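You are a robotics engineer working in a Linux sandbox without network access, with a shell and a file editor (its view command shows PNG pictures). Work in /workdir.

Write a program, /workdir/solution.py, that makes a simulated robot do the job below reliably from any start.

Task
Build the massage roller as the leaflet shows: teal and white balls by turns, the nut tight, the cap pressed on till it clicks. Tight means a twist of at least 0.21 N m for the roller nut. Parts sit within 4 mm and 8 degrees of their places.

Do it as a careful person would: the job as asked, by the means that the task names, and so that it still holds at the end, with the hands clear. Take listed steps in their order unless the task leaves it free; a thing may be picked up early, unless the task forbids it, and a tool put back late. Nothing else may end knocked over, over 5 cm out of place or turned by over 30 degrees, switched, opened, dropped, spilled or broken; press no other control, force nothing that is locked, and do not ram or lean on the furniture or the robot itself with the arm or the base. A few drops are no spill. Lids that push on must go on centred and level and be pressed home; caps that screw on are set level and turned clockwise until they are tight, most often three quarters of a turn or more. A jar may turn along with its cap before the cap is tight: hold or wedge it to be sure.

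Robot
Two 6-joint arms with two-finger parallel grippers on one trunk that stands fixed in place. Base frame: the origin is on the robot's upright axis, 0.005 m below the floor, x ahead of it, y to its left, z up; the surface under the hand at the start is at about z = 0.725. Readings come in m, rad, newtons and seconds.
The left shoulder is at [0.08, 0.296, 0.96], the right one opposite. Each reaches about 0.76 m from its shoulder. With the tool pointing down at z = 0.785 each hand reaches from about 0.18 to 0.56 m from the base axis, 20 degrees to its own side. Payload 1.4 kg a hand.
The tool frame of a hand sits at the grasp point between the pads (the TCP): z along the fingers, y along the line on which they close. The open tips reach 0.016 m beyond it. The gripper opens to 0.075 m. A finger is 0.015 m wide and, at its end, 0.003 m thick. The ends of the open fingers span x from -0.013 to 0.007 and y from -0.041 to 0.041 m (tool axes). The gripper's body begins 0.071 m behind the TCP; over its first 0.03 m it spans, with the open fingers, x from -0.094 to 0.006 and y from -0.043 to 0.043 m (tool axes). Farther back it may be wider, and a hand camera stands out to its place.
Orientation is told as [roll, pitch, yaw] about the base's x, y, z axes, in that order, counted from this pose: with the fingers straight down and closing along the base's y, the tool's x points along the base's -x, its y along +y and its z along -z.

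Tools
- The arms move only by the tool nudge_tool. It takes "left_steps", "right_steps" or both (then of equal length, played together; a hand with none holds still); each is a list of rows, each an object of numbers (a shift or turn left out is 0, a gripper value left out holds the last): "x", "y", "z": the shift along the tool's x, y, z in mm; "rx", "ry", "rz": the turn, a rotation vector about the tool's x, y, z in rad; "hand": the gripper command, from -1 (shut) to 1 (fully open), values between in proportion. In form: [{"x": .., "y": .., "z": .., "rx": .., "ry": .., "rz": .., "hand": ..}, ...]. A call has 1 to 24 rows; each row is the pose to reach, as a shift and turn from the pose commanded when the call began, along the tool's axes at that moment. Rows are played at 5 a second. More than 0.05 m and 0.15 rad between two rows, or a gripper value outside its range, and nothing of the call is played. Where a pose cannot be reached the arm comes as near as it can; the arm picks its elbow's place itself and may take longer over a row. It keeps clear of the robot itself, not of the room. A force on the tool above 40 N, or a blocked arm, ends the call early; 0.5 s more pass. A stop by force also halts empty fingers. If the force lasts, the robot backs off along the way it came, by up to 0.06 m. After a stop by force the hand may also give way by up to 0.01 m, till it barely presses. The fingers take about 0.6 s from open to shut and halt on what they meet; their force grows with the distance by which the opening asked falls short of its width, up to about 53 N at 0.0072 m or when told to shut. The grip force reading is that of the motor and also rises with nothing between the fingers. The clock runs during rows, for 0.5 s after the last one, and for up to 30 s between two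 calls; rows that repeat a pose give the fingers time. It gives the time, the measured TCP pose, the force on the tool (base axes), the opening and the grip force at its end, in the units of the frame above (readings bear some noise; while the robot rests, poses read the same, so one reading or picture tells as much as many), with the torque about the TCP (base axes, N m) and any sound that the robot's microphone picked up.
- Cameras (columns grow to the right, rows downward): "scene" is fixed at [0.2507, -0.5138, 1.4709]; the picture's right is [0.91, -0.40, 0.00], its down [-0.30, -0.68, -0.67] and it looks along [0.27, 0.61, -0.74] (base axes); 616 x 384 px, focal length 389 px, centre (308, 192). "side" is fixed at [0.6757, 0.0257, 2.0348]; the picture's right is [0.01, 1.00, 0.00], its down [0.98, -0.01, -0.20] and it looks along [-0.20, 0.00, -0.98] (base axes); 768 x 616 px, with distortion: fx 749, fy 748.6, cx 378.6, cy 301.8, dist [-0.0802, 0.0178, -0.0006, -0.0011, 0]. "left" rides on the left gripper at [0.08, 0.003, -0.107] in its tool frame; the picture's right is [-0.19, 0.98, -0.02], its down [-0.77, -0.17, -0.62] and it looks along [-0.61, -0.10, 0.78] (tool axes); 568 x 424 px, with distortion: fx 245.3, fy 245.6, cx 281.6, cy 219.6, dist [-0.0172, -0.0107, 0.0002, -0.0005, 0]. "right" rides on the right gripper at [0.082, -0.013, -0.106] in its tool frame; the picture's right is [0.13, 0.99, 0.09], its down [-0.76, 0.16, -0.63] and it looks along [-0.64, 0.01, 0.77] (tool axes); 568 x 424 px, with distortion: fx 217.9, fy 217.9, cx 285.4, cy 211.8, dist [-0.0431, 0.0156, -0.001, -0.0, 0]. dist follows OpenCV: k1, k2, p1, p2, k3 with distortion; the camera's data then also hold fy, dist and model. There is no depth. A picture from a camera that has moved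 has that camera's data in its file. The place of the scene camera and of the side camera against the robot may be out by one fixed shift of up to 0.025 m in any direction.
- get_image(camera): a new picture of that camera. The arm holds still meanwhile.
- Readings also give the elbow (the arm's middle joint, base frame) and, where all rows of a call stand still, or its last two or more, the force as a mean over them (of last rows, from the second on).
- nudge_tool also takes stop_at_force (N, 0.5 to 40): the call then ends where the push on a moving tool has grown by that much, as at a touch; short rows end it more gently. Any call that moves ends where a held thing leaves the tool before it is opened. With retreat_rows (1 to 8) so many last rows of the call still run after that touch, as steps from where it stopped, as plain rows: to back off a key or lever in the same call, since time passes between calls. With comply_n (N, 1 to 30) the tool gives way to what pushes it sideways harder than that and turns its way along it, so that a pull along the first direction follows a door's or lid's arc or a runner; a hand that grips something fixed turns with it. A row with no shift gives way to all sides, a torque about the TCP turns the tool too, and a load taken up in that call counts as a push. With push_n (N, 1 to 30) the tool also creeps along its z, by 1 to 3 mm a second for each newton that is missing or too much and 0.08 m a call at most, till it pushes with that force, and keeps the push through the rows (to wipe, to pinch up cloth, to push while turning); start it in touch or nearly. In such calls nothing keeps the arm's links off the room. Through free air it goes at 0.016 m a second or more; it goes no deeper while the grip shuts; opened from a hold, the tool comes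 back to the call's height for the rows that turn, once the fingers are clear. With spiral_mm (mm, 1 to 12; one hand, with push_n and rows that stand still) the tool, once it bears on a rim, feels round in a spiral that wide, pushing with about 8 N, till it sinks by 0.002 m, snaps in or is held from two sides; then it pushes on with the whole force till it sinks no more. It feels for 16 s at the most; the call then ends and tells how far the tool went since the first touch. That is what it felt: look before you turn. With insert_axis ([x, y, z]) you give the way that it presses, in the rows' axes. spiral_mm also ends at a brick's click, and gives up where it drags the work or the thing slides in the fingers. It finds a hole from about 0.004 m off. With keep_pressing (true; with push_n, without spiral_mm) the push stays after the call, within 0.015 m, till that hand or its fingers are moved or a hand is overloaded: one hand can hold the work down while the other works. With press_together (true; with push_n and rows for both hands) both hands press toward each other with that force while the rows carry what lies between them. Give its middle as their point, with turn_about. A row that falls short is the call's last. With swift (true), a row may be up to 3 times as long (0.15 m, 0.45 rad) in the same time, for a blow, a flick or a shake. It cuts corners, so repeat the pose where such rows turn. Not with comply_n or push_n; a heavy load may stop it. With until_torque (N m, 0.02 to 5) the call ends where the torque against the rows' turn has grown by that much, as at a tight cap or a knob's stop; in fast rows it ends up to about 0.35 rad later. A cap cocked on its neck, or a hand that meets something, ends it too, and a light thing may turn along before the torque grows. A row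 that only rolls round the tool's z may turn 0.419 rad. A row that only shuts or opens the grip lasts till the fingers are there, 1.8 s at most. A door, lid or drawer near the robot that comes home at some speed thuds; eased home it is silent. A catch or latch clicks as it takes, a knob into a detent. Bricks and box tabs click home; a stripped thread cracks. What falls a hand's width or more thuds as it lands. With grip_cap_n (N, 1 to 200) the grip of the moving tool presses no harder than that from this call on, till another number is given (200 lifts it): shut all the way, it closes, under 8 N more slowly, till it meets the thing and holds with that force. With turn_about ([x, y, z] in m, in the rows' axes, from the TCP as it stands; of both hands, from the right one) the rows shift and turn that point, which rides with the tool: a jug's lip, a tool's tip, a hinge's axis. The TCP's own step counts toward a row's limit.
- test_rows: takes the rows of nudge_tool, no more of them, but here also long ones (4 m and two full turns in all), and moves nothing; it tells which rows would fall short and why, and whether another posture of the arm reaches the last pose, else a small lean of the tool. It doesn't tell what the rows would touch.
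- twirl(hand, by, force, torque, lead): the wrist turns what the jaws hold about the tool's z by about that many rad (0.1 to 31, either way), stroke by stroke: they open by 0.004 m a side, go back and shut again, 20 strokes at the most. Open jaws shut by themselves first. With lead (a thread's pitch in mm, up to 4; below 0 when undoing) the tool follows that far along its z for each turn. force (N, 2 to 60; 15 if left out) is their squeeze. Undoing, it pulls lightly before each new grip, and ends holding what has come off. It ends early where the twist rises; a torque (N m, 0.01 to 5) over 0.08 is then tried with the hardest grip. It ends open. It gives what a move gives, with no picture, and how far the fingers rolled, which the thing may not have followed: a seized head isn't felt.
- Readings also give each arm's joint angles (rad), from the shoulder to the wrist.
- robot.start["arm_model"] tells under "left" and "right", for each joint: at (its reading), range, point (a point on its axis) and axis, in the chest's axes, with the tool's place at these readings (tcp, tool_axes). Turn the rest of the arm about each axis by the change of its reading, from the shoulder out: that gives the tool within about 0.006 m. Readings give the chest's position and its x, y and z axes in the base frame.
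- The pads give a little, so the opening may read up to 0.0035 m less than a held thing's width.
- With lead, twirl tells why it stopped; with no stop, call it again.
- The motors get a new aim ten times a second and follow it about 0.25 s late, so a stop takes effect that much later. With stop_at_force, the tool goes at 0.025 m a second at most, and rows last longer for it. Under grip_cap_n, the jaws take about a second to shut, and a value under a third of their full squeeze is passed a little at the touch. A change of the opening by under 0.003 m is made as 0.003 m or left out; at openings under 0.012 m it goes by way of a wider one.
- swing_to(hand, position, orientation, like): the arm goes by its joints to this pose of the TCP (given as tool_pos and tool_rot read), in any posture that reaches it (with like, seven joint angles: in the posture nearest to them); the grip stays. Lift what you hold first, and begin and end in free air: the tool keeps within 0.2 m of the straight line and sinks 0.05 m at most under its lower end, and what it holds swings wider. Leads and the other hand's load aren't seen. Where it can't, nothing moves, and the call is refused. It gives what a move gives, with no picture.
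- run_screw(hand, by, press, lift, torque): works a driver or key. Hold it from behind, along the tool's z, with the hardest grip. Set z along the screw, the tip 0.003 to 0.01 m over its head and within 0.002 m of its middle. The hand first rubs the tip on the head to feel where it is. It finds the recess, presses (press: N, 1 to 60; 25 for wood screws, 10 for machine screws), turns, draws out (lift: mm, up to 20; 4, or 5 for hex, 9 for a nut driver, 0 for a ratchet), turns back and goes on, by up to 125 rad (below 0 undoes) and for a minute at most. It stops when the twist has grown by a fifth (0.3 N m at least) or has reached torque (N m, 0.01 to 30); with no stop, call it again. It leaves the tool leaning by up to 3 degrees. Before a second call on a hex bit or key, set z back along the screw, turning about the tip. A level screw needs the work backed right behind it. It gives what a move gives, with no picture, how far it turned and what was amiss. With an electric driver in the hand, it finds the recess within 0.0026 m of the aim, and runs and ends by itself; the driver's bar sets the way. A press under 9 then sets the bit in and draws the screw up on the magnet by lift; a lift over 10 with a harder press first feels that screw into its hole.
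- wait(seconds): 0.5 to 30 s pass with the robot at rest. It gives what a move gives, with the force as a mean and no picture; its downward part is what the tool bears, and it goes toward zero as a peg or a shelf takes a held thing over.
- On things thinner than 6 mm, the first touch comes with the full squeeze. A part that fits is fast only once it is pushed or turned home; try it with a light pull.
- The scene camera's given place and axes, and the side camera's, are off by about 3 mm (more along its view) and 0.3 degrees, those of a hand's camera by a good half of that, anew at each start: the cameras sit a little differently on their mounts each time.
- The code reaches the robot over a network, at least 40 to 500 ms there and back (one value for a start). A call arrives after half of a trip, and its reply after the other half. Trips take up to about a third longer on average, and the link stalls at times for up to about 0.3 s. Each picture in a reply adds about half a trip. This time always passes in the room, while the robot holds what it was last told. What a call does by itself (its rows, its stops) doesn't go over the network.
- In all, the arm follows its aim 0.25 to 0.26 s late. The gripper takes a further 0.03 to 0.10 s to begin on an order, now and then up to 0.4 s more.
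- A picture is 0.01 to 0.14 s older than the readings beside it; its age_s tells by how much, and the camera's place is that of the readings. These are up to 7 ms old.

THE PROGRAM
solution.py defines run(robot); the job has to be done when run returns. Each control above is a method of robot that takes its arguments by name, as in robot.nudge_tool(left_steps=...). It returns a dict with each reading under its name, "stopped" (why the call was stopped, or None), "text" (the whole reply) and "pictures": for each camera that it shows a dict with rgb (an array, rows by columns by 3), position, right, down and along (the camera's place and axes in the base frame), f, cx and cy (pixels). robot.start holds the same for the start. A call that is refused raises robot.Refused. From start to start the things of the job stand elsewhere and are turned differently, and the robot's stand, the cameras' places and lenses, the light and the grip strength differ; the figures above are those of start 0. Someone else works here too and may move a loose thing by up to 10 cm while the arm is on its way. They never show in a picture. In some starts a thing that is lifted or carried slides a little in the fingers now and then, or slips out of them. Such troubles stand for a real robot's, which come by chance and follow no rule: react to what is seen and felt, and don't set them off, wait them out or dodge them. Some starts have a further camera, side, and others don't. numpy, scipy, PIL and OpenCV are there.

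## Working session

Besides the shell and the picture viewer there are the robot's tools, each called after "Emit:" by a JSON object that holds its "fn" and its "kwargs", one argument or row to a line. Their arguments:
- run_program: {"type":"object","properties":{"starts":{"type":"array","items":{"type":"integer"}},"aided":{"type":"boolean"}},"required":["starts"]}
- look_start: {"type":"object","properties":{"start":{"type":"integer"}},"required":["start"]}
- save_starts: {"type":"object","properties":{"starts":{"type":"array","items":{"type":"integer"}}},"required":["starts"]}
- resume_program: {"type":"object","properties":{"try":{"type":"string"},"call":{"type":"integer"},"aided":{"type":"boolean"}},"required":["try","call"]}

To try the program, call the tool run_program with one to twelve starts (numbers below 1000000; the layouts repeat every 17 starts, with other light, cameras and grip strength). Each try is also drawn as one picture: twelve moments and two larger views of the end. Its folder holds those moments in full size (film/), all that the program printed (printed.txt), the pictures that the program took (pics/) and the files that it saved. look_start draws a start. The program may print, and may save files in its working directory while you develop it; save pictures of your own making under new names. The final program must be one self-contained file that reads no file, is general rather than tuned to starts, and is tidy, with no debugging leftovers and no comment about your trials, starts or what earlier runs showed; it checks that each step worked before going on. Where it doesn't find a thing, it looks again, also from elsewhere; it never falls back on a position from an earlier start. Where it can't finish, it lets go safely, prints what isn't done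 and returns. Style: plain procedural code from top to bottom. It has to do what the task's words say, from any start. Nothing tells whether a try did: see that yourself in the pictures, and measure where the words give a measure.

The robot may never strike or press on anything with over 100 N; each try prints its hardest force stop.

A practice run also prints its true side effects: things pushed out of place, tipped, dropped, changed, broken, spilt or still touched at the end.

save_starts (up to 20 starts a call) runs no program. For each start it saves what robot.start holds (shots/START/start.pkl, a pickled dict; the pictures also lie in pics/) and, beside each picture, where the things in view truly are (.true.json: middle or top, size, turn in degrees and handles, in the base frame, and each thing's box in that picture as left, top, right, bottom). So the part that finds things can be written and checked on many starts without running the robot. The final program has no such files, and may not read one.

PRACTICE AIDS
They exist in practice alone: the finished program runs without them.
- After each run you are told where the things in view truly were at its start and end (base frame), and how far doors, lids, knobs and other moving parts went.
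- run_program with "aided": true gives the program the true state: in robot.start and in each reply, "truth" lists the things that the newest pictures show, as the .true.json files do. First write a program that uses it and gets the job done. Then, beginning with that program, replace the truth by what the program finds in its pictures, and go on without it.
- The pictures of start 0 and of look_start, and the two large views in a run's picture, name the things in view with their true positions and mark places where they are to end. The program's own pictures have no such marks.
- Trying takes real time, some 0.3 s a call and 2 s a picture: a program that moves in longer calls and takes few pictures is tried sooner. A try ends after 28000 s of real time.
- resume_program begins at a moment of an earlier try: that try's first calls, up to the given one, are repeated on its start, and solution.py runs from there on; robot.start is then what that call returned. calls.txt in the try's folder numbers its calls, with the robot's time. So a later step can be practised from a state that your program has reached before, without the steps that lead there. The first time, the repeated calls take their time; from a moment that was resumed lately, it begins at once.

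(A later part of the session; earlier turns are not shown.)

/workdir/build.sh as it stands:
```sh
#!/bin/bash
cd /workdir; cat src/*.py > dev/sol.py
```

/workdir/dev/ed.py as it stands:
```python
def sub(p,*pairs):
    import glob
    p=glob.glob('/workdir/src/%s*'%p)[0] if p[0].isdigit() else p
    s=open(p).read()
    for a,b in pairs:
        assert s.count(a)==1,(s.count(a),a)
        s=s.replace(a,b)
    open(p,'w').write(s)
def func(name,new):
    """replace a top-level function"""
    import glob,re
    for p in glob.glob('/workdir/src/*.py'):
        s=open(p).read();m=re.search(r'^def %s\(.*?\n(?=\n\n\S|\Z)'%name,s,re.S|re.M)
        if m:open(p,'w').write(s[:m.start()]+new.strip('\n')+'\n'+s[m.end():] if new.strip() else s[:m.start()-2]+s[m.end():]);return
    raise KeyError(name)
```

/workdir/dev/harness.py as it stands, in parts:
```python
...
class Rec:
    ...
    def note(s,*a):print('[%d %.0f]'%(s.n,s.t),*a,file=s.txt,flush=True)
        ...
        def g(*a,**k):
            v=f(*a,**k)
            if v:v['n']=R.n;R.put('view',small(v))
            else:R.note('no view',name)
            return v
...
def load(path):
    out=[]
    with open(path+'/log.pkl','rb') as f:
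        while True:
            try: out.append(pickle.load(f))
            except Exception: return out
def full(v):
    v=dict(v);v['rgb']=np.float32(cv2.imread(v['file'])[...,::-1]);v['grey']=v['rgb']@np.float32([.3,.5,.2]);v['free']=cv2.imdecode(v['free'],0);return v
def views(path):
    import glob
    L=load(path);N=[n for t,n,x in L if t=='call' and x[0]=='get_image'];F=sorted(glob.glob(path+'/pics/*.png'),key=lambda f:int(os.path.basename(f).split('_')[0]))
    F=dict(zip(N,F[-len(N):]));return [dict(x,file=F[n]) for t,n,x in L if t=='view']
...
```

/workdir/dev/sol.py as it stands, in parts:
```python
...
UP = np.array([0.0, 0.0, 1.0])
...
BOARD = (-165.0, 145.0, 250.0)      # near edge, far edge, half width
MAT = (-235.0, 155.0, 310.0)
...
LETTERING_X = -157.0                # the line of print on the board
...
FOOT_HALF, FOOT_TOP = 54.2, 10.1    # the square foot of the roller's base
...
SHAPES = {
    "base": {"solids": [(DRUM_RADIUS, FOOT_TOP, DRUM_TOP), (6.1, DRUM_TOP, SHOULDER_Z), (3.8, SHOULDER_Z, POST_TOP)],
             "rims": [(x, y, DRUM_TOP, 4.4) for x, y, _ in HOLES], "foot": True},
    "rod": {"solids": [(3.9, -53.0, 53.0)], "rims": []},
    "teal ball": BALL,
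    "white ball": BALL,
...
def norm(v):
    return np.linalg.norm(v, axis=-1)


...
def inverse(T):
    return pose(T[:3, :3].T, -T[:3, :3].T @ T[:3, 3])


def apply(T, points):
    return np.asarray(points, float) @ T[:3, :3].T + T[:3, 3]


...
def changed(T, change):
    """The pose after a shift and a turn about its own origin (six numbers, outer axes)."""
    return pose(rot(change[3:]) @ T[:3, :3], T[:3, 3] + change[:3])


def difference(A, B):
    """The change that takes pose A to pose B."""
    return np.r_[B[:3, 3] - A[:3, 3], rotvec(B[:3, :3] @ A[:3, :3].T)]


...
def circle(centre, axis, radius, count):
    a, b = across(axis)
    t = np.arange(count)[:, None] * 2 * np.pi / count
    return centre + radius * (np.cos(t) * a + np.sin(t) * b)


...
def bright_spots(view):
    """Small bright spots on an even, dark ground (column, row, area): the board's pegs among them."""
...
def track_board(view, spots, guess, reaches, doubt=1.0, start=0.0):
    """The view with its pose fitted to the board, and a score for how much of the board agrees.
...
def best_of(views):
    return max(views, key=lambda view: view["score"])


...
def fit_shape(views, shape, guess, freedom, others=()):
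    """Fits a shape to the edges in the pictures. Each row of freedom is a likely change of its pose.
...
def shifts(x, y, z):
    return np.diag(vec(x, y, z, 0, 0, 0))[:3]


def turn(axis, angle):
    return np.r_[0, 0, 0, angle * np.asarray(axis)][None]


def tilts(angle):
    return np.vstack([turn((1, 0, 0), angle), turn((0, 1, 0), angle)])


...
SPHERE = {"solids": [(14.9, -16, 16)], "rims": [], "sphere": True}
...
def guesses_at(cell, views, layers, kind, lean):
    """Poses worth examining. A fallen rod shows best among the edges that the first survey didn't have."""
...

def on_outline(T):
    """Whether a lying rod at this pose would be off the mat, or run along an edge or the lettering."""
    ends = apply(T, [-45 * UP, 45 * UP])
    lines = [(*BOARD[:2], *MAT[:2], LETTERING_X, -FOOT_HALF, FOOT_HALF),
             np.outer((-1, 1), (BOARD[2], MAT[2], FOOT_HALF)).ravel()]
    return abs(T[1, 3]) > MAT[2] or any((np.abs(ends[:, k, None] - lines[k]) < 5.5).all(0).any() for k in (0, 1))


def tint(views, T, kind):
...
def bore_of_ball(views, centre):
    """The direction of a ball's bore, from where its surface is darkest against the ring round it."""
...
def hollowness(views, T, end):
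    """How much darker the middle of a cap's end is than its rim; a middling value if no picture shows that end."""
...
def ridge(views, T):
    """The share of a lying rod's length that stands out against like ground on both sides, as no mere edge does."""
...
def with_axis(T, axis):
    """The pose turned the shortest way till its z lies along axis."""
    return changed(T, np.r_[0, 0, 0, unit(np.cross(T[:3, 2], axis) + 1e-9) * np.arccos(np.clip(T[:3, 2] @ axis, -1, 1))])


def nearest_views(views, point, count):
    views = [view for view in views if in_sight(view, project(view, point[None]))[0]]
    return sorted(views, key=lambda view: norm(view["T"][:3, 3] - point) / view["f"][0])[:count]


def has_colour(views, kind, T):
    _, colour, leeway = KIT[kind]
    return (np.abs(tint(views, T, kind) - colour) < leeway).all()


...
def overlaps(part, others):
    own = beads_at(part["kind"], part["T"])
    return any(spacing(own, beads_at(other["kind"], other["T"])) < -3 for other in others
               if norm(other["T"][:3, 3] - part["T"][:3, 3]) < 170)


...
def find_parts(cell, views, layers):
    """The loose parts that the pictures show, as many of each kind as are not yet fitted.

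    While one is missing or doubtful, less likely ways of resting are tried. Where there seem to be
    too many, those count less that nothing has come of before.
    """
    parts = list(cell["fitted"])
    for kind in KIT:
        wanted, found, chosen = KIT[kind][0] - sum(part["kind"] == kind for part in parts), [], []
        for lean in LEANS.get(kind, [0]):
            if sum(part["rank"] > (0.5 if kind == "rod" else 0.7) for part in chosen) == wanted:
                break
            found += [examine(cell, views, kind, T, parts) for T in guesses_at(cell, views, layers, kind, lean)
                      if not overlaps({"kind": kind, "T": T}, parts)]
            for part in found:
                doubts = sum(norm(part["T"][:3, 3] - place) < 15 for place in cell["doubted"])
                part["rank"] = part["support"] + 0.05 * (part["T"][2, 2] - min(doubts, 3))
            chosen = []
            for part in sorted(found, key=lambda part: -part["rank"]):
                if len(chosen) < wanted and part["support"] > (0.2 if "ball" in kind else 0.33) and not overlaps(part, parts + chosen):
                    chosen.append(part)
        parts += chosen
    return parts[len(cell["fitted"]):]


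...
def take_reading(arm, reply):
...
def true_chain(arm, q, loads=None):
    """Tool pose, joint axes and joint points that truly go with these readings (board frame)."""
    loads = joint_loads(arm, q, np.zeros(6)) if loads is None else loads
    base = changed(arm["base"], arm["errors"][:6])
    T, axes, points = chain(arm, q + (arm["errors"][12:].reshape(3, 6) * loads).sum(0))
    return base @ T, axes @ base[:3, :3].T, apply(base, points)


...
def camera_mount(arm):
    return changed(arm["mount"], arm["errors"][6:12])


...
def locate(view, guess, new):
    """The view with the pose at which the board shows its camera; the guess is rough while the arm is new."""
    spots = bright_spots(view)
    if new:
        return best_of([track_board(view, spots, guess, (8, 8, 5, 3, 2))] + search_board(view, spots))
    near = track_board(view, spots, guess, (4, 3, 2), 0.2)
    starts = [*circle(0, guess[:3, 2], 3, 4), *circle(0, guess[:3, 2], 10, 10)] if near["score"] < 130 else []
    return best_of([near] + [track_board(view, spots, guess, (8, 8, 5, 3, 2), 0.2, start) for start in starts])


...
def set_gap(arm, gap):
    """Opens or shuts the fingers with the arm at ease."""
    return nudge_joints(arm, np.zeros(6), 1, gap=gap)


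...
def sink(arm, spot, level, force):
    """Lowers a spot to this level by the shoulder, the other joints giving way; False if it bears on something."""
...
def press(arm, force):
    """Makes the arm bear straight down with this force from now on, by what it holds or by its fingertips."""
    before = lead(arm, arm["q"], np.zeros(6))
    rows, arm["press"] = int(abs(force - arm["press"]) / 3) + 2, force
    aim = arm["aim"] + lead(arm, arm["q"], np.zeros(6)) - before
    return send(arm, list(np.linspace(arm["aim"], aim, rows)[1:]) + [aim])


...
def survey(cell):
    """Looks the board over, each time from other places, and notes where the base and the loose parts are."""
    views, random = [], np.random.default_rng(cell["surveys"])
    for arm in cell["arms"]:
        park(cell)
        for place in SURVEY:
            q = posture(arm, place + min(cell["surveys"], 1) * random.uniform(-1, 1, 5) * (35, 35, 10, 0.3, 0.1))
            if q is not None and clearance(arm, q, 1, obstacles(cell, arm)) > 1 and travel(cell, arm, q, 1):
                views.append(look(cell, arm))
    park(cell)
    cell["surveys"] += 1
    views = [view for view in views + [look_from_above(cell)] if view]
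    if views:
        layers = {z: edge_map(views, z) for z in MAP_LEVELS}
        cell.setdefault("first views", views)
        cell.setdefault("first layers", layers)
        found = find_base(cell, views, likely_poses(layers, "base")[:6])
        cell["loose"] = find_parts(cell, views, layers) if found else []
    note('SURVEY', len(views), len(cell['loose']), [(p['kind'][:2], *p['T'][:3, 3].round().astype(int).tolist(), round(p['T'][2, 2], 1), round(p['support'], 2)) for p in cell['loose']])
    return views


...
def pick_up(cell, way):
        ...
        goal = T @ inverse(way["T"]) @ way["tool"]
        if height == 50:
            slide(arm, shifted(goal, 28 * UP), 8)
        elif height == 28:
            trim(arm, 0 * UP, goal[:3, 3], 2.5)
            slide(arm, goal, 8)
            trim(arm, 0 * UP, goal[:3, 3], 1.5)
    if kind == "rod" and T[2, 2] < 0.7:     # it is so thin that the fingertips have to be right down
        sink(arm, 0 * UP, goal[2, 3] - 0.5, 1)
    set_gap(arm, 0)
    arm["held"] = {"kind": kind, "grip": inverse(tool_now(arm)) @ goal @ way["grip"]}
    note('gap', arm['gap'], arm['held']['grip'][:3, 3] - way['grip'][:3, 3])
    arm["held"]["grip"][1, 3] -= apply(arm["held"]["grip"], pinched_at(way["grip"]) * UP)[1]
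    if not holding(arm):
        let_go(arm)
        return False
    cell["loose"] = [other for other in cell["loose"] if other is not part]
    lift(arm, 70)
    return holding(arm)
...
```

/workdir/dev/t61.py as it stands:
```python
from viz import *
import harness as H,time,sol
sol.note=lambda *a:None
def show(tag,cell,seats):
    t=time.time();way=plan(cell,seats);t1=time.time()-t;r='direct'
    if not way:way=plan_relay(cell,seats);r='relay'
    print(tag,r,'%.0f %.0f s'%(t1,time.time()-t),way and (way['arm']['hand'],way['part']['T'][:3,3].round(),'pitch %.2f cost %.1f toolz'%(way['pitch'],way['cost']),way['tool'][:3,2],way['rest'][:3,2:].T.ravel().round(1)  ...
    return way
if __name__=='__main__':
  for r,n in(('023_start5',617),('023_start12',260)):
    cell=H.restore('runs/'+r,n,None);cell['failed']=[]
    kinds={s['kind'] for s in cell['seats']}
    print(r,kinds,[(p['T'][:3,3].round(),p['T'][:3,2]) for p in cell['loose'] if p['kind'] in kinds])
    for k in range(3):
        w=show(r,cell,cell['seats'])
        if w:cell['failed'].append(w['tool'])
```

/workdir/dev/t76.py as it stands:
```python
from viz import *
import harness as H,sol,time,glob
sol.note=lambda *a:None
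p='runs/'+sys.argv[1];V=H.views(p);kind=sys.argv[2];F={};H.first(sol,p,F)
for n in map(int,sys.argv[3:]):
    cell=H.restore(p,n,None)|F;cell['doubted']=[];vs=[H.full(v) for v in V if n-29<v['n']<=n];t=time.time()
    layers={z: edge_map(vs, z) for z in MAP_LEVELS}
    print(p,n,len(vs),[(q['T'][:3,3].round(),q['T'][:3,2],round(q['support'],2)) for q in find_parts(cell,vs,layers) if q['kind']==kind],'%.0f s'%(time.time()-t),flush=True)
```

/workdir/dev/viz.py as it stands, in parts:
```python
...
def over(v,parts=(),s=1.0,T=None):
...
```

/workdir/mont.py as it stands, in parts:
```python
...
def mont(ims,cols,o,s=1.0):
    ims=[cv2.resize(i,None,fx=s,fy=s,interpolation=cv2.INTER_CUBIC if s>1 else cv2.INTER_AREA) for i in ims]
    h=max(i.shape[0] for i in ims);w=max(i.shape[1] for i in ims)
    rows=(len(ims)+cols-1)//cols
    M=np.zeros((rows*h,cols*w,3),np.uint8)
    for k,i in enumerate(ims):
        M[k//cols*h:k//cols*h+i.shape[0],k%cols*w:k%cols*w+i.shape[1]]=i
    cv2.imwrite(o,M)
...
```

```bash
cd /workdir && cat > dev/t80.py <<'E'
from t61 import *
ims=[]
for r in sys.argv[1:]:
    L=H.load('runs/'+r);V={v['n']:v for v in H.views('runs/'+r)}
    for t,n,x in L:
        if t=='state':A={a['hand']:a for a in x['arms']}
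        if t=='call' and 'left_joint angles' in x[2]:rep=x[2]
        if t=='view' and x['camera']!='scene' and n>45 and x['score']<130:
            a=A[x['camera']];take_reading(a,rep);tool=true_chain(a,a['q'])[0];M=camera_mount(a);dd=lambda T:difference(tool,T@inverse(M))
            if norm(dd(x['T'])[:3])>4.5:
                v=H.full(V[n]);spots=bright_spots(v);g=tool@M
                F=[track_board(v,spots,g,(4,3,2),.2)]+[track_board(v, spots, g, (8, 8, 5, 3, 2), 0.2, s) for s in [*circle(0, g[:3, 2], 3, 4), *circle(0, g[:3, 2], 10, 10)]]
                print(r,n,x['T'][:3,3].round(),int(x['score']),dd(x['T'])[:3].round(1),' '.join('%d/%.0f/%.0f'%(f['score'],norm(dd(f['T'])[:3]),1e3*norm(dd(f['T'])[3:])) for f in F[:1]+sorted(F[1:],key=lambda f:-f['score'])[:5]))
                ims.append(over(v))
mont(ims[:6],3,'v/a.png')
E
python dev/t80.py 030_start4 025_start11 028_start113 025_start20 025_start14 028_start25 025_start15 025_start7 028_start103
```

```text
030_start4 156 [-56. 281.  55.] 63 [-5.1  2.3 -2.9] 38/4/19 64/8/19 63/7/19 61/6/19 61/8/19 59/6/19
025_start11 80 [-42. 110.  82.] 73 [-10.9  -6.3   6.1] 67/1/5 64/13/55 64/13/56 62/1/3 56/10/41 56/10/41
025_start11 120 [-37. 191.  91.] 51 [-6.1 -3.3  3.7] 45/3/14 51/7/32 51/7/32 51/7/32 51/7/32 51/7/32
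025_start11 167 [-8. 70. 53.] 53 [ 0.2 -1.9 -4.1] 19/8/16 53/6/6 50/5/6 50/5/6 50/5/6 48/5/6
028_start113 223 [-22. 227.  94.] 62 [-6.  -3.   4.1] 61/1/2 63/6/35 62/6/35 62/6/35 61/1/3 61/1/3
028_start113 226 [-19. 225.  61.] 76 [-4.6 -1.6  1.8] 76/2/10 75/5/18 74/4/23 73/4/23 73/5/17 71/8/13
025_start20 48 [-114.  126.  128.] 123 [ 0.3  1.9 -4.8] 7/2/7 122/5/14 122/5/14 121/5/14 121/5/14 121/5/14
025_start20 117 [-18. 105.  70.] 54 [-0.3 -1.4 -4.3] 2/1/7 54/5/6 54/5/6 54/5/6 54/5/6 54/5/6
028_start25 76 [126. -24. 124.] 116 [ 2.9 -0.4 -3.8] 26/3/5 116/5/10 116/5/10 116/5/10 116/5/10 115/5/10
028_start25 78 [125. -25. 105.] 120 [ 2.7 -0.2 -3.6] 38/10/16 118/4/10 117/4/10 117/4/10 99/7/15 98/7/15
028_start25 443 [-264.  -93.   80.] 59 [1.1 3.8 2.2] 44/3/20 52/4/24 52/4/24 50/4/24 50/5/33 49/5/33
025_start15 706 [ -54. -221.  114.] 49 [-6.5 -0.1 -8.5] 46/2/5 49/9/55 49/9/55 46/2/5 46/2/5 46/2/5
025_start15 742 [   9. -112.   94.] 85 [-5.4  0.5 -0. ] 59/3/6 81/5/10 81/5/10 81/5/10 81/5/10 81/5/10
025_start15 747 [  10. -115.   66.] 67 [-4.9 -0.8 -0.5] 55/3/8 65/5/6 65/5/6 65/5/6 65/5/6 65/5/6
```

View /workdir/v/a.png

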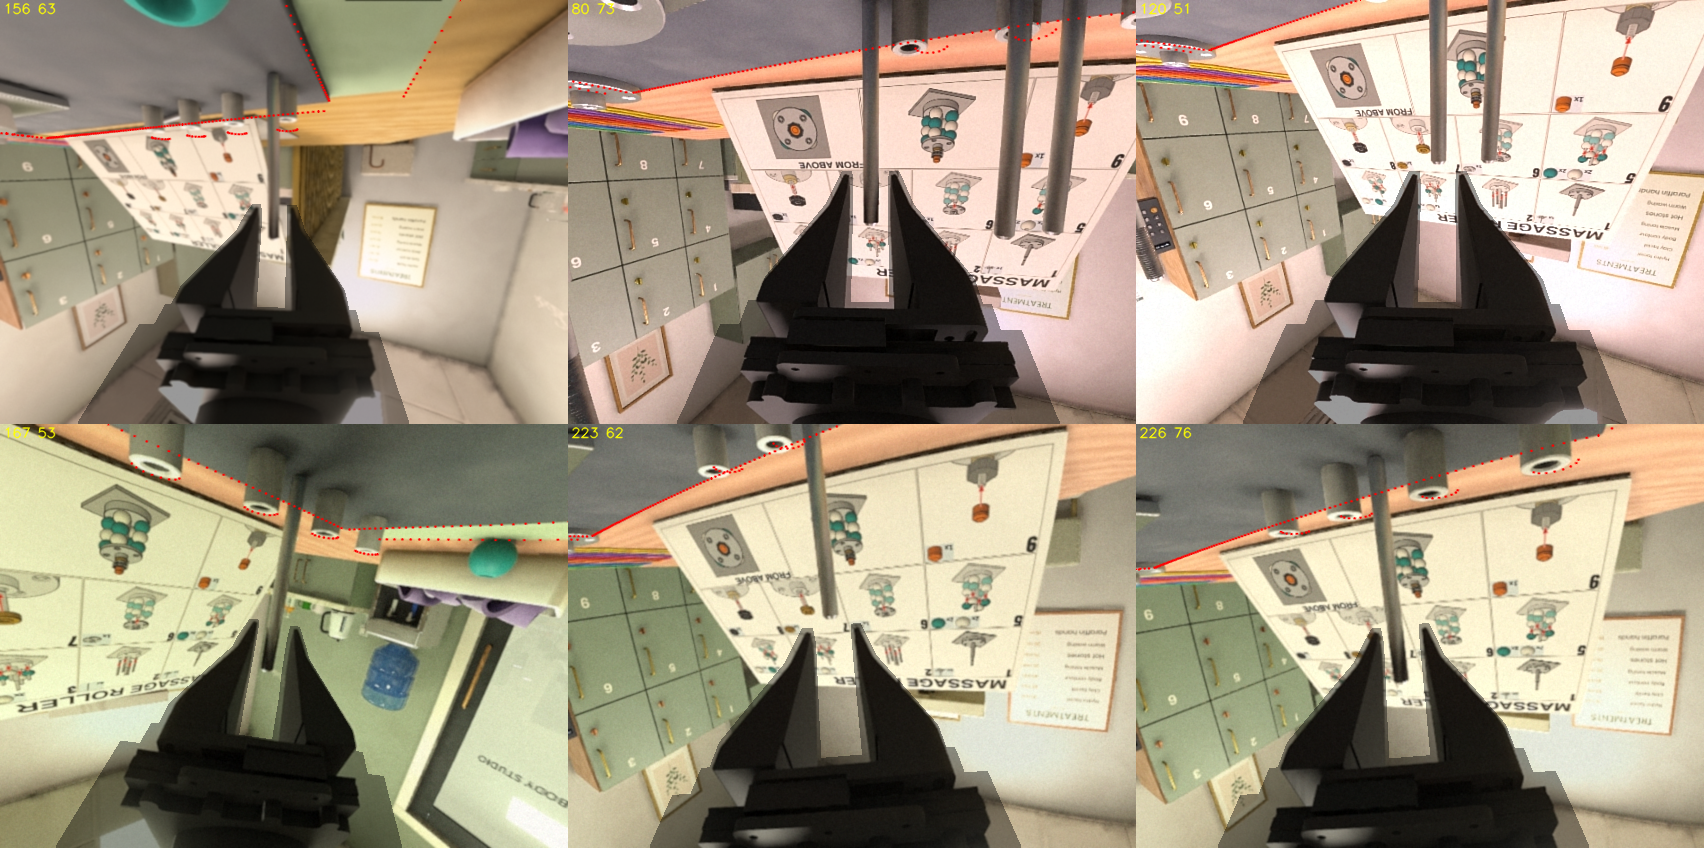

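```bash
cd /workdir && cat > /tmp/e5.py <<'E'
import sys;sys.path.insert(0,'dev')
from ed import *
sub('45',('''    return best_of([near] + [track_board(view, spots, guess, (8, 8, 5, 3, 2), 0.2, start) for start in starts])
''','''    fits = [near] + [track_board(view, spots, guess, (8, 8, 5, 3, 2), 0.2, start) for start in starts]
    for fit in fits:        # a calibrated arm tells well which way its camera looks
        fit["score"] -= min(norm(difference(guess, fit["T"])[3:] / 0.005) ** 2, 60)
    return best_of(fits)
'''))
func('on_outline','''
def on_outline(T):
    """Whether a lying rod at this pose would run along an edge or the lettering."""
    ends = apply(T, [-45 * UP, 45 * UP])
    lines = [(*BOARD[:2], *MAT[:2], LETTERING_X, -FOOT_HALF, FOOT_HALF),
             np.outer((-1, 1), (BOARD[2], MAT[2], FOOT_HALF)).ravel()]
    return ends[:, 0].min() > MAT[1] or any((np.abs(ends[:, k, None] - lines[k]) < 5.5).all(0).any() for k in (0, 1))
''')
func('examine','''
def examine_fallen_rod(cell, views, guess, others):
    """The pose and support of a fallen rod, whose slope and ends show but weakly; it has to be new or to stand out."""
    freedom = np.vstack([shifts(1.5, 1.5, 1.5), turn(UP, 0.03), tilts(0.03)])
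    T, support = fit_shape(views, SHAPES["rod"], guess, freedom, others)
    if support < 0.25 or T[0, 3] < MAT[0] or abs(T[1, 3]) > MAT[2] + 10:
        return T, 0.0
    at_first = fit_shape(nearest_views(cell["first views"], T[:3, 3], 8), SHAPES["rod"], T, freedom / 2, others)[1]
    if not (support > at_first + 0.1 or ridge(views, T) > 0.22):
        return T, 0.0
    tips = [np.r_[z * UP, angle * np.cross(T[:3, 2], UP)] for z in (-4, 0, 4) for angle in (-0.1, 0, 0.1)]
    slides = [np.r_[along * T[:3, 2], 0, 0, 0] for along in range(-25, 26, 5)]
    for changes in (tips, slides):
        T, support = max((fit_shape(views, SHAPES["rod"], changed(T, change), freedom, others) for change in changes),
                         key=lambda fit: fit[1])
    at_first = fit_shape(nearest_views(cell["first views"], T[:3, 3], 8), SHAPES["rod"], T, freedom / 2, others)[1]
    note('  fallen', T[:3, 3], T[:3, 2], support, at_first, ridge(views, T))
    real = support - 0.2 > at_first > 0 or ridge(views, T) > 0.22 and not on_outline(T)
    return T, (support + 0.05) * real


def examine(cell, views, kind, guess, others):
    """The pose of a loose part of this kind near the guess, and how well the pictures bear it out."""
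    views, shape = nearest_views(views, guess[:3, 3], 8), SHAPES[kind]
    if not views or not has_colour(views, kind, guess):
        return guess, 0.0
    if kind == "rod" and guess[2, 2] < 0.99:
        return examine_fallen_rod(cell, views, guess, others)
    if "ball" in kind:
        guess = fit_shape(views, SPHERE, guess, shifts(2, 2, 1), others)[0]
        bore = bore_of_ball(views, guess[:3, 3])
        guess = with_axis(guess, UP if bore[2] > np.cos(0.25) else bore)
    twist = turn(UP, 0.04 if guess[2, 2] > 0.99 else 0.15)
    T, support = fit_shape(views, shape, guess, np.vstack([shifts(1.5, 1.5, 0.5), twist]), others)
    if "ball" not in kind and support > 0.15:
        tipped, freedom = T, np.vstack([shifts(1.5, 1.5, 1.5), twist, tilts(2.5 / np.max(shape["solids"]))])
        for _ in range(2):
            tipped, better = fit_shape(views, shape, tipped, freedom, others)
        if better > support + 0.08:
            T, support = tipped, better - 0.08
    return T, 0.0 if kind == "cap" and hollowness(views, T, 1) > hollowness(views, T, -1) else support
''')
sub('35',('''            found += [examine(cell, views, kind, T, parts) for T in guesses_at(cell, views, layers, kind, lean)
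                      if not overlaps({"kind": kind, "T": T}, parts)]
            for part in found:
                doubts = sum(norm(part["T"][:3, 3] - place) < 15 for place in cell["doubted"])
                part["rank"] = part["support"] + 0.05 * (part["T"][2, 2] - min(doubts, 3))
''','''            for guess in guesses_at(cell, views, layers, kind, lean):
                if not overlaps({"kind": kind, "T": guess}, parts):
                    T, support = examine(cell, views, kind, guess, parts)
                    doubts = min(sum(norm(T[:3, 3] - place) < 15 for place in cell["doubted"]), 3)
                    if support > (0.2 if "ball" in kind else 0.33):
                        found.append({"kind": kind, "T": T, "rank": support + 0.05 * (T[2, 2] - doubts)})
'''),(''' and part["support"] > (0.2 if "ball" in kind else 0.33) and not''',' and not'))
sub('60',("p['support']","p['rank']"))
sub('70',('''        sink(arm, 0 * UP, goal[2, 3] - 0.5, 1)
    set_gap(arm, 0)
''','''        sink(arm, 0 * UP, goal[2, 3] - 6, 1)
        press(arm, 2.5)
    set_gap(arm, 0)
    if arm["press"]:
        press(arm, 0)
'''))
E
python /tmp/e5.py && ./build.sh && sed -i "s/q\['support'\]/q['rank']/; s/^sol.note=.*/sol.note=lambda *a:a[0]=='  fallen' and print('   ',a[1].round(),a[2],vec(*a[3:]))/" dev/t76.py; (python dev/t76.py 030_start7 rod 237 286 ) & (python dev/t76.py 030_start4 rod 190 439) > /tmp/o2; wait; cat /tmp/o2
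```

```text
    [113.  15.   4.] [-0.42  0.91 -0.02] [0.57 0.11 0.52]
    [114.  16.   2.] [ 0.45 -0.89 -0.04] [0.6  0.1  0.27]
    [114.  16.   2.] [ 0.45 -0.89 -0.04] [0.6  0.1  0.28]
    [167. 238.   3.] [ 0.97 -0.2  -0.12] [0.52 0.16 0.28]
    [168. 237.   3.] [-0.98  0.19  0.1 ] [0.52 0.16 0.29]
    [159. 239.   4.] [-0.97  0.2   0.12] [0.55 0.18 0.24]
    [178. 235.   2.] [ 0.97 -0.2  -0.12] [0.5  0.16 0.33]
    [161. 239.   5.] [-0.97  0.21  0.13] [0.54 0.18 0.22]
    [161. 239.   5.] [ 0.97 -0.21 -0.13] [0.54 0.18 0.22]
    [159. 239.   3.] [-0.98  0.19  0.09] [0.52 0.19 0.2 ]
    [159. 239.   5.] [ 0.98 -0.19 -0.06] [0.52 0.18 0.2 ]
    [185. 234.   1.] [ 0.97 -0.19 -0.13] [0.45 0.13 0.32]
    [185. 234.   1.] [-0.97  0.19  0.12] [0.46 0.13 0.33]
    [159. 239.   5.] [ 0.98 -0.18 -0.06] [0.52 0.19 0.2 ]
    [148. 246.  -0.] [ 0.99 -0.15 -0.03] [0.44 0.19 0.01]
    [148. 246.  -0.] [-0.99  0.15  0.03] [0.44 0.19 0.01]
    [129. -12.  -1.] [-0.44  0.9   0.04] [0.47 0.12 0.18]
    [129. -11.  -1.] [ 0.45 -0.89 -0.05] [0.47 0.12 0.17]
    [127.  -8.  -1.] [ 0.48 -0.87 -0.09] [0.49 0.12 0.21]
    [166. 242.   0.] [ 0.87 -0.48  0.11] [0.35 0.15 0.05]
    [111.  17.   4.] [-0.24  0.95 -0.17] [0.5 0.1 0.2]
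    [109.  25.   2.] [ 0.25 -0.95  0.17] [0.47 0.1  0.25]
runs/030_start7 237 12 [(array([114.,  16.,   2.]), array([ 0.45, -0.89, -0.04]), np.float64(0.65)), (array([159., 239.,   4.]), array([-0.97,  0.2 ,  0.12]), np.float64(0.6))] 63 s
    [112.  15.   4.] [-0.41  0.91 -0.  ] [0.61 0.1  0.31]
    [112.  15.   4.] [ 0.41 -0.91  0.  ] [0.61 0.1  0.31]
    [113.  16.   3.] [ 0.46 -0.89 -0.04] [0.58 0.1  0.27]
    [159. 239.   4.] [-0.98  0.19  0.11] [0.51 0.18 0.14]
    [159. 239.   4.] [ 0.98 -0.19 -0.11] [0.51 0.18 0.13]
    [168. 241.  -4.] [ 0.98 -0.19 -0.11] [0.48 0.19 0.07]
    [179. 233.  -1.] [ 0.99 -0.15 -0.04] [0.43 0.14 0.12]
    [159. 239.   4.] [-0.98  0.18  0.1 ] [0.5  0.18 0.14]
    [159. 239.   4.] [ 0.98 -0.18 -0.1 ] [0.5  0.18 0.14]
    [179. 233.  -1.] [-0.99  0.15  0.04] [0.43 0.14 0.12]
    [179. 233.  -1.] [ 0.99 -0.15 -0.04] [0.43 0.14 0.12]
    [160. 243.  -3.] [-0.98  0.19  0.11] [0.49 0.22 0.06]
    [151. 245.  -1.] [ 0.98 -0.18 -0.06] [0.45 0.21 0.01]
    [150. 245.  -1.] [-0.98  0.18  0.06] [0.45 0.21 0.02]
    [111.  16.   5.] [ 0.52 -0.85 -0.12] [0.55 0.1  0.18]
    [111.  16.   4.] [-0.51  0.85  0.12] [0.55 0.1  0.18]
    [179. 235.  -3.] [ 0.92 -0.4   0.01] [0.37 0.18 0.04]
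    [131. -19.  -0.] [-0.42  0.91  0.01] [0.44 0.14 0.2 ]
    [131. -17.   0.] [ 0.43 -0.9   0.  ] [0.44 0.14 0.16]
    [180. 235.  -3.] [-0.92  0.39 -0.01] [0.37 0.18 0.05]
    [131. -18.   0.] [-0.41  0.91 -0.  ] [0.44 0.14 0.18]
    [180. 235.  -3.] [ 0.92 -0.39  0.01] [0.37 0.18 0.05]
runs/030_start7 286 13 [(array([112.,  15.,   4.]), array([-0.41,  0.91, -0.  ]), np.float64(0.66)), (array([159., 239.,   4.]), array([-0.98,  0.19,  0.11]), np.float64(0.56))] 71 s
    [130.  86.   2.] [ 0.35 -0.94 -0.03] [0.52 0.24 0.07]
    [130.  86.   2.] [-0.35  0.94  0.03] [0.52 0.24 0.07]
    [132.  87.   6.] [ 0.35 -0.92 -0.19] [0.5  0.35 0.  ]
    [129. 201.   6.] [-0.98 -0.21  0.01] [0.6  0.19 0.21]
    [129. 201.   6.] [ 0.98  0.21 -0.01] [0.6  0.19 0.21]
    [129. 201.   6.] [ 0.98  0.21 -0.01] [0.6  0.2  0.21]
    [136.  88.  -2.] [-0.31  0.95  0.  ] [0.49 0.24 0.06]
    [136.  88.  -2.] [ 0.27 -0.96  0.04] [0.5  0.24 0.05]
    [129. 201.   6.] [0.98 0.21 0.  ] [0.6 0.2 0.2]
    [136.  87.  -2.] [ 0.28 -0.96  0.02] [0.5  0.25 0.06]
    [141. 102.  -2.] [-0.01 -1.    0.01] [0.56 0.44 0.01]
    [142. 103.  -2.] [ 0.01  1.   -0.01] [0.56 0.43 0.01]
    [134.  63.   4.] [ 0.18 -0.98  0.07] [0.48 0.27 0.04]
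    [134.  68.   3.] [-0.18  0.98 -0.08] [0.47 0.26 0.05]
runs/030_start4 190 12 [(array([129., 201.,   6.]), array([ 0.98,  0.21, -0.01]), np.float64(0.65)), (array([130.,  86.,   2.]), array([-0.35,  0.94,  0.03]), np.float64(0.57))] 53 s
    [132.  89.   1.] [ 0.36 -0.93 -0.04] [0.55 0.24 0.06]
    [132.  89.   1.] [-0.36  0.93  0.04] [0.55 0.24 0.06]
    [128.  81.   8.] [ 0.4  -0.91 -0.1 ] [0.52 0.25 0.03]
    [148. 207.   5.] [-0.98  0.03  0.19] [0.59 0.19 0.25]
    [148. 207.   5.] [ 0.98 -0.03 -0.19] [0.59 0.19 0.25]
    [154. 207.   4.] [ 0.99 -0.05 -0.16] [0.56 0.19 0.28]
    [133.  88.   0.] [ 0.33 -0.95 -0.02] [0.54 0.24 0.02]
    [133.  88.  -0.] [-0.32  0.95  0.02] [0.54 0.24 0.02]
    [150. 210.   2.] [-0.98  0.1   0.15] [0.5  0.22 0.14]
    [150. 210.   2.] [ 0.98 -0.1  -0.15] [0.51 0.22 0.13]
    [133.  88.  -0.] [-0.32  0.95  0.01] [0.54 0.24 0.02]
runs/030_start4 439 13 [(array([148., 207.,   5.]), array([-0.98,  0.03,  0.19]), np.float64(0.65)), (array([132.,  89.,   1.]), array([-0.36,  0.93,  0.04]), np.float64(0.6))] 52 s
```

```bash
cd /workdir && wc -l src/*.py && cat build.sh && cat dev/final.py && cat dev/full_harness.py
```

```text
   68 src/00_head.py
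   81 src/10_geom.py
   88 src/20_kin.py
  198 src/30_pictures.py
  143 src/33_shapes.py
  293 src/35_find.py
   94 src/40_arms.py
   75 src/45_look.py
   69 src/47_space.py
  212 src/50_motion.py
   64 src/60_survey.py
  207 src/65_plan.py
  428 src/70_skills.py
 2020 total
#!/bin/bash
cd /workdir; cat src/*.py > dev/sol.py
import re,glob,sys
s=''.join(open(p).read() for p in sorted(glob.glob('/workdir/src/*.py')))
s=''.join(l for l in s.splitlines(True) if not re.match(r"\s*(note\(|mark\(|put\(|cell\['(seats|undone)'\])",l))
assert not re.search(r'\b(note|mark|put)\(',s)
open(sys.argv[1],'w').write(s)
print(len(s.splitlines()),'lines, longest',max(map(len,s.splitlines())))
import sys,os,resource;sys.path.insert(0,'/workdir/dev')
import harness,sol
def run(robot):
    sol.run(harness.attach(sol,robot))
```

```bash
cd /workdir && cat src/65_plan.py
```

```text
# ---------------------------------------------------------------- choosing a hand and a grip

# Where along its axis a part is gripped, how wide it is there, and the hand's best pitch against it.
GRIPS = {"rod": (43, 8, 1.05), "teal ball": (0, 30.4, 0.45), "white ball": (0, 30.4, 0.45), "disc": (0, 23.6, 0.4),
         "washer": (0, 21.2, 0.3), "nut": (0, 29.5, 0.4), "cap": (0, 17, 0.4)}
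SPARE_GAP = 15          # by how much the fingers open wider than what they go round
HEADINGS = np.arange(-np.pi, np.pi, np.pi / 20)
DISTANCES = (215, 240, 265, 290, 320, 360, 400, 440)    # from which the other hand may watch


def bottom(kind):
    return SHAPES[kind]["solids"][0][1]


def grip_pose(part, R, height=0):
    """The tool pose with axes R that has this spot of the part's axis as deep in the fingers as the ground allows."""
    width, spot = GRIPS[part["kind"]][1], apply(part["T"], height * UP)
    tips = vec(*itertools.product((-3, 7), np.outer((-0.5, 0.5), (width, width + SPARE_GAP + 6)).ravel(), [15.5]))
    floor = spot[2] - 6.2 if part["kind"] == "disc" else TABLE_Z if part["kind"] == "rod" else MAT_Z + 0.5
    for depth in np.arange(3, 17.1, 0.5):
        T = pose(R, spot - R @ (depth / 4 - 1.5, 0, depth))
        ends = apply(T, tips)
        if (ends[:, 2] > np.maximum(ground_level(ends), floor) + (16 - depth) / 4).all():
            return T
    return None


def holds_on(part, anywhere):
    """Where the fingers may close on a part: its pose, the spot along its axis and how far it swings as they do.

    A fallen rod may be met askew, as it then swings into line by itself.
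    """
    kind, axis, place = part["kind"], part["T"][:3, 2], part["T"][:3, 3]
    if kind == "disc" or axis[2] > 0.95:
        return [(part["T"], GRIPS[kind][0], 0)]
    ends = [axis, -axis] if kind not in ("nut", "cap") and axis[2] < 0.7 else [axis]
    poses = [pose(leaning(np.arctan2(y, x), np.arccos(np.clip(z, -1, 1))), place) for x, y, z in ends]
    if kind != "rod":
        return [(T, 0, 0) for T in poses]
    return itertools.product(poses, (GRIPS[kind][0], 28, 10)[:3 if anywhere else 1], np.linspace(-0.9, 0.9, 9))


def unease(arm, q, room):
    """What speaks against a posture: little room round it, a stretched elbow, joints near their ends."""
    spare = np.minimum(q - arm["range"][0], arm["range"][1] - q)
    return (7 / (room + 1)) ** 2 + ((0.12 / spare) ** 2).sum() + (q[4] - np.pi / 2) ** 2 + 8 * max(q[2] - 2.2, 0) ** 2


def cheapest(ways):
    return min(filter(None, ways), key=lambda way: way["cost"], default=None)


def misgivings(cell, tool):
    """What speaks against a tool pose for being like those with which a mishap began."""
    changes = [difference(failed, tool) for failed in cell["failed"]]
    return sum(1 + 4 * np.exp(-(norm(change[3:]) / 0.4) ** 2) for change in changes if norm(change[:3]) < 25)


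def ways_to_take(cell, arm, part, pitches, anywhere=False):
    """The ways in which a hand can take a loose part, by its pitch against the part's axis."""
    kind, spheres, width = part["kind"], obstacles(cell, arm, part), GRIPS[part["kind"]][1]
    fallen = kind == "rod" and part["T"][2, 2] < 0.7
    ways = []
    for (T, height, swing), pitch, yaw in itertools.product(holds_on(part, anywhere), pitches, (0, np.pi) if fallen else HEADINGS):
        axes, spot = rot(swing * UP) @ T[:3, :3], apply(T, height * UP)
        R, swung = axes @ tilted(yaw, pitch), pose(axes, spot - height * axes[:, 2])
        if R[2, 2] > -0.15 or reach(arm, pose(R, spot - 10 * R[:, 2]), 0) is None:
            continue
        tool = grip_pose(dict(part, T=T), R, height)
        q = None if tool is None else reach(arm, tool, 0.025 if fallen else 0.06)
        if q is None or reach(arm, shifted(tool, 50 * UP), 0.025 if fallen else 0.06) is None:
            continue
        gap = width + SPARE_GAP + 35 * swing ** 2
        room = min(clearance(arm, q, gap, spheres), *[hand_spacing(tool, less, spheres) + 2 for less in (width, 0.6 * gap)])
        if room > 0.5:
            sweep = np.vstack([beads_at(kind, changed(T, share * difference(T, swung))) for share in (0.3, 0.65, 1)])
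            cost = unease(arm, q, room) + (spot - tool[:3, 3]) @ R[:, 2] / 8 + misgivings(cell, tool)
            ways.append({"arm": arm, "part": part, "pitch": pitch, "yaw": yaw, "tool": tool, "gap": gap, "T": T,
                         "grip": inverse(tool) @ swung, 'swing': swing, 'height': height,
                         "cost": cost + abs(swing) * (8 if spacing(sweep, spheres) > 0 else 50)})
    return ways


def ways_to_fit(cell, arm, seat, pitch, spheres):
    """The headings at which a hand of this pitch can fit a part, and how low it can follow it."""
    height, width, best_pitch = GRIPS[seat["kind"]]
    resting = {"kind": seat["kind"], "T": resting_pose(seat["kind"], np.eye(3))}
    gripping = grip_pose(resting, tilted(0, pitch), height)
    entry = seat["mouth"] - bottom(seat["kind"]) - seat["place"][2]
    ways = []
    for yaw in [] if gripping is None else HEADINGS:
        tool = cell["fitted"][0]["T"] @ pose(rot(yaw * UP), seat["place"]) @ inverse(resting["T"]) @ gripping
        q = reach(arm, shifted(tool, (entry + 25) * UP))
        if q is None:
            continue
        options = []
        for drop in np.arange(0, entry - 9, 6) if "ball" in seat["kind"] else [5]:
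            low = reach(arm, shifted(tool, drop * UP))
            if low is not None and hand_spacing(shifted(tool, drop * UP), width, spheres) > 1:
                room = clearance(arm, low, width + 5, spheres)
                options += [(unease(arm, q, room / 1.5) + drop / 40, drop)] * int(room > 1.5)
        if options:
            cost, drop = min(options)
            ways.append({"seat": seat, "heading": yaw, "drop": drop, "cost": cost + 6 * (pitch - best_pitch) ** 2})
    return ways


def plan(cell, seats):
    """The best way to take a loose part straight to one of these seats, or None."""
    plans = []
    for arm in cell["arms"]:
        arm["offset"], spheres, fits = np.zeros(6), obstacles(cell, arm), {}
        for part in cell["loose"]:
            fitting = [k for k, seat in enumerate(seats) if seat["kind"] == part["kind"]]
            steepest = 1.0 if part["T"][2, 2] > 0.95 and part["kind"] != "rod" else 1.5
            for take in ways_to_take(cell, arm, part, np.arange(0.15, steepest, 0.15)) if fitting else []:
                for k in fitting:
                    if (k, take["pitch"]) not in fits:
                        fits[k, take["pitch"]] = ways_to_fit(cell, arm, seats[k], take["pitch"], spheres)
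                    plans += [{**take, **fit, "cost": take["cost"] + fit["cost"]} for fit in fits[k, take["pitch"]]
                              if part["kind"] != "disc" or abs(wrap(fit["heading"] - take["yaw"], np.pi / 2)) < 0.01]
    return cheapest(plans)


def way_to_set_down(arm, kind, grip, spheres, random):
    """A free spot, picked at random, where a part in this grip can be set down upright or on its side."""
    spot, pitch = random.uniform((-145, -225, 0), (40, 225, 0)), np.arctan2(-grip[0, 2], -grip[2, 2])
    upright = 0 < pitch < 1.45 if kind == "rod" else abs(pitch) < 1.1
    heading = np.arctan2(*(spot - apply(arm["base"], arm["shoulder"]))[1::-1]) + random.normal()
    R = tilted(heading, pitch if upright else pitch - np.sign(pitch) * np.pi / 2)
    T = shifted(resting_pose(kind, R @ grip[:3, :3]), spot)
    tool = T @ inverse(grip)
    q = reach(arm, tool)
    if q is None or reach(arm, shifted(tool, 40 * UP)) is None or spacing(beads_at(kind, T), spheres) < 9:
        return None
    room = clearance(arm, q, GRIPS[kind][1] + SPARE_GAP, spheres)
    if room < 1.5 or apply(tool, FINGER[0][0])[:, 2].min() < -3:
        return None
    return {"rest": T, "cost": unease(arm, q, room) + 3 * (not upright)}


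def needed_for(cell, seats):
    return [part for part in cell["loose"] if any(seat["kind"] == part["kind"] for seat in seats)]


def plan_relay(cell, seats):
    """A way to set a part down elsewhere, or turned over, so that it can be taken to its seat from there."""
    random, plans, tried = np.random.default_rng(cell["surveys"]), [], 0
    takes = [take for arm in cell["arms"] for part in needed_for(cell, seats)
             for take in ways_to_take(cell, arm, part, np.arange(-3.0, 3.2, 0.15))]
    for take in random.choice(takes, 3000) if takes else []:
        arm, part = take["arm"], take["part"]
        put = way_to_set_down(arm, part["kind"], take["grip"], obstacles(cell, arm, part), random)
        if put:
            onward = plan(dict(cell, fitted=everything_but(cell, part), loose=[dict(part, T=put["rest"])]), seats)
            plans += [{**take, **put, "cost": take["cost"] + put["cost"] + onward["cost"]}] if onward else []
            tried += 1
        if len(plans) == 25 or tried == 120:
            break
    return cheapest(plans)


def plan_strokes(cell, nut):
    """The hand, its pitch and the headings between which it can turn the nut farthest in one stroke."""
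    options = []
    for arm, pitch in itertools.product(cell["arms"], (0.3, 0.45, 0.6, 0.75, 0.9, 1.05)):
        spheres, costs = obstacles(cell, arm, nut), []
        for heading in HEADINGS:
            tool = grip_pose(nut, tilted(heading, pitch))
            q = reach(arm, tool)
            free = q is not None and reach(arm, shifted(tool, 15 * UP)) is not None
            room = clearance(arm, q, GRIPS["nut"][1] + SPARE_GAP, spheres) if free else 0
            costs.append(unease(arm, q, room + 5) if room > 1.5 else np.inf)
        for first, count in itertools.product(range(len(HEADINGS) - 15), (5, 10, 15)):
            cost = max(costs[first:first + count + 1]) + 45 / count + 2 * pitch
            options.append((cost, {"arm": arm, "pitch": pitch, "from": HEADINGS[first + count], "to": HEADINGS[first]}))
    cost, strokes = min(options, key=lambda option: option[0])
    return strokes if cost < np.inf else None


def watch_posture(cell, arm, target, sweep=()):
    """Joint angles from which this arm sees the target from another side than the working hand does.

    It keeps clear of the other arm as that rises, sinks and goes through the postures in sweep.
    """
    worker = arm["other"]
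    spheres = np.vstack([obstacles(cell, arm)] + [arm_beads(worker, worker["q"]) + (0, 0, z, 30) for z in (-60, 30)]
                        + [arm_beads(worker, q) + (0, 0, -30, 40) for q in sweep])
    own_ray = target - (tool_now(worker) @ worker["mount"])[:3, 3]
    small = [part["T"][:3, 3] for part in held_parts(cell) if part["kind"] == "cap"]    # one finger can hide it
    ring = circle(target + 3 * UP, UP, 7, 8)
    options = []
    for yaw, dip, pitch, far in itertools.product(HEADINGS, (0.55, 0.75), (0.2, 0.45, 0.7), DISTANCES):
        R = tilted(yaw, pitch)
        eye = target - far * rot(yaw * UP) @ (np.cos(dip), 0, -np.sin(dip))
        square = abs(np.sin(yaw - np.arctan2(own_ray[1], own_ray[0])))
        q = reach(arm, pose(R, eye - R @ arm["mount"][:3, 3])) if square > 0.5 and 0.9 < dip + pitch < 1.3 else None
        room = -1 if q is None else clearance(arm, q, 75, spheres)
        if room > 14:
            hidden = np.any([hides(SHAPES[part["kind"]], part["T"], ring, eye, 1) for part in cell["fitted"]], 0).mean()
            for spot in [spot for centre in small for spot in circle(centre, unit(eye - target), 7, 6)]:
                ray = np.c_[np.linspace(spot, spot + 40 * unit(eye - target), 20), np.ones(20)]
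                hidden += 0.5 * (hand_spacing(tool_now(worker), worker["gap"], ray) < 0)
            options.append((unease(arm, q, room - 10) + (far / 150 / square) ** 2 + 12 * hidden, q))
    return min(options, key=lambda option: option[0], default=(0, None))[1]
```

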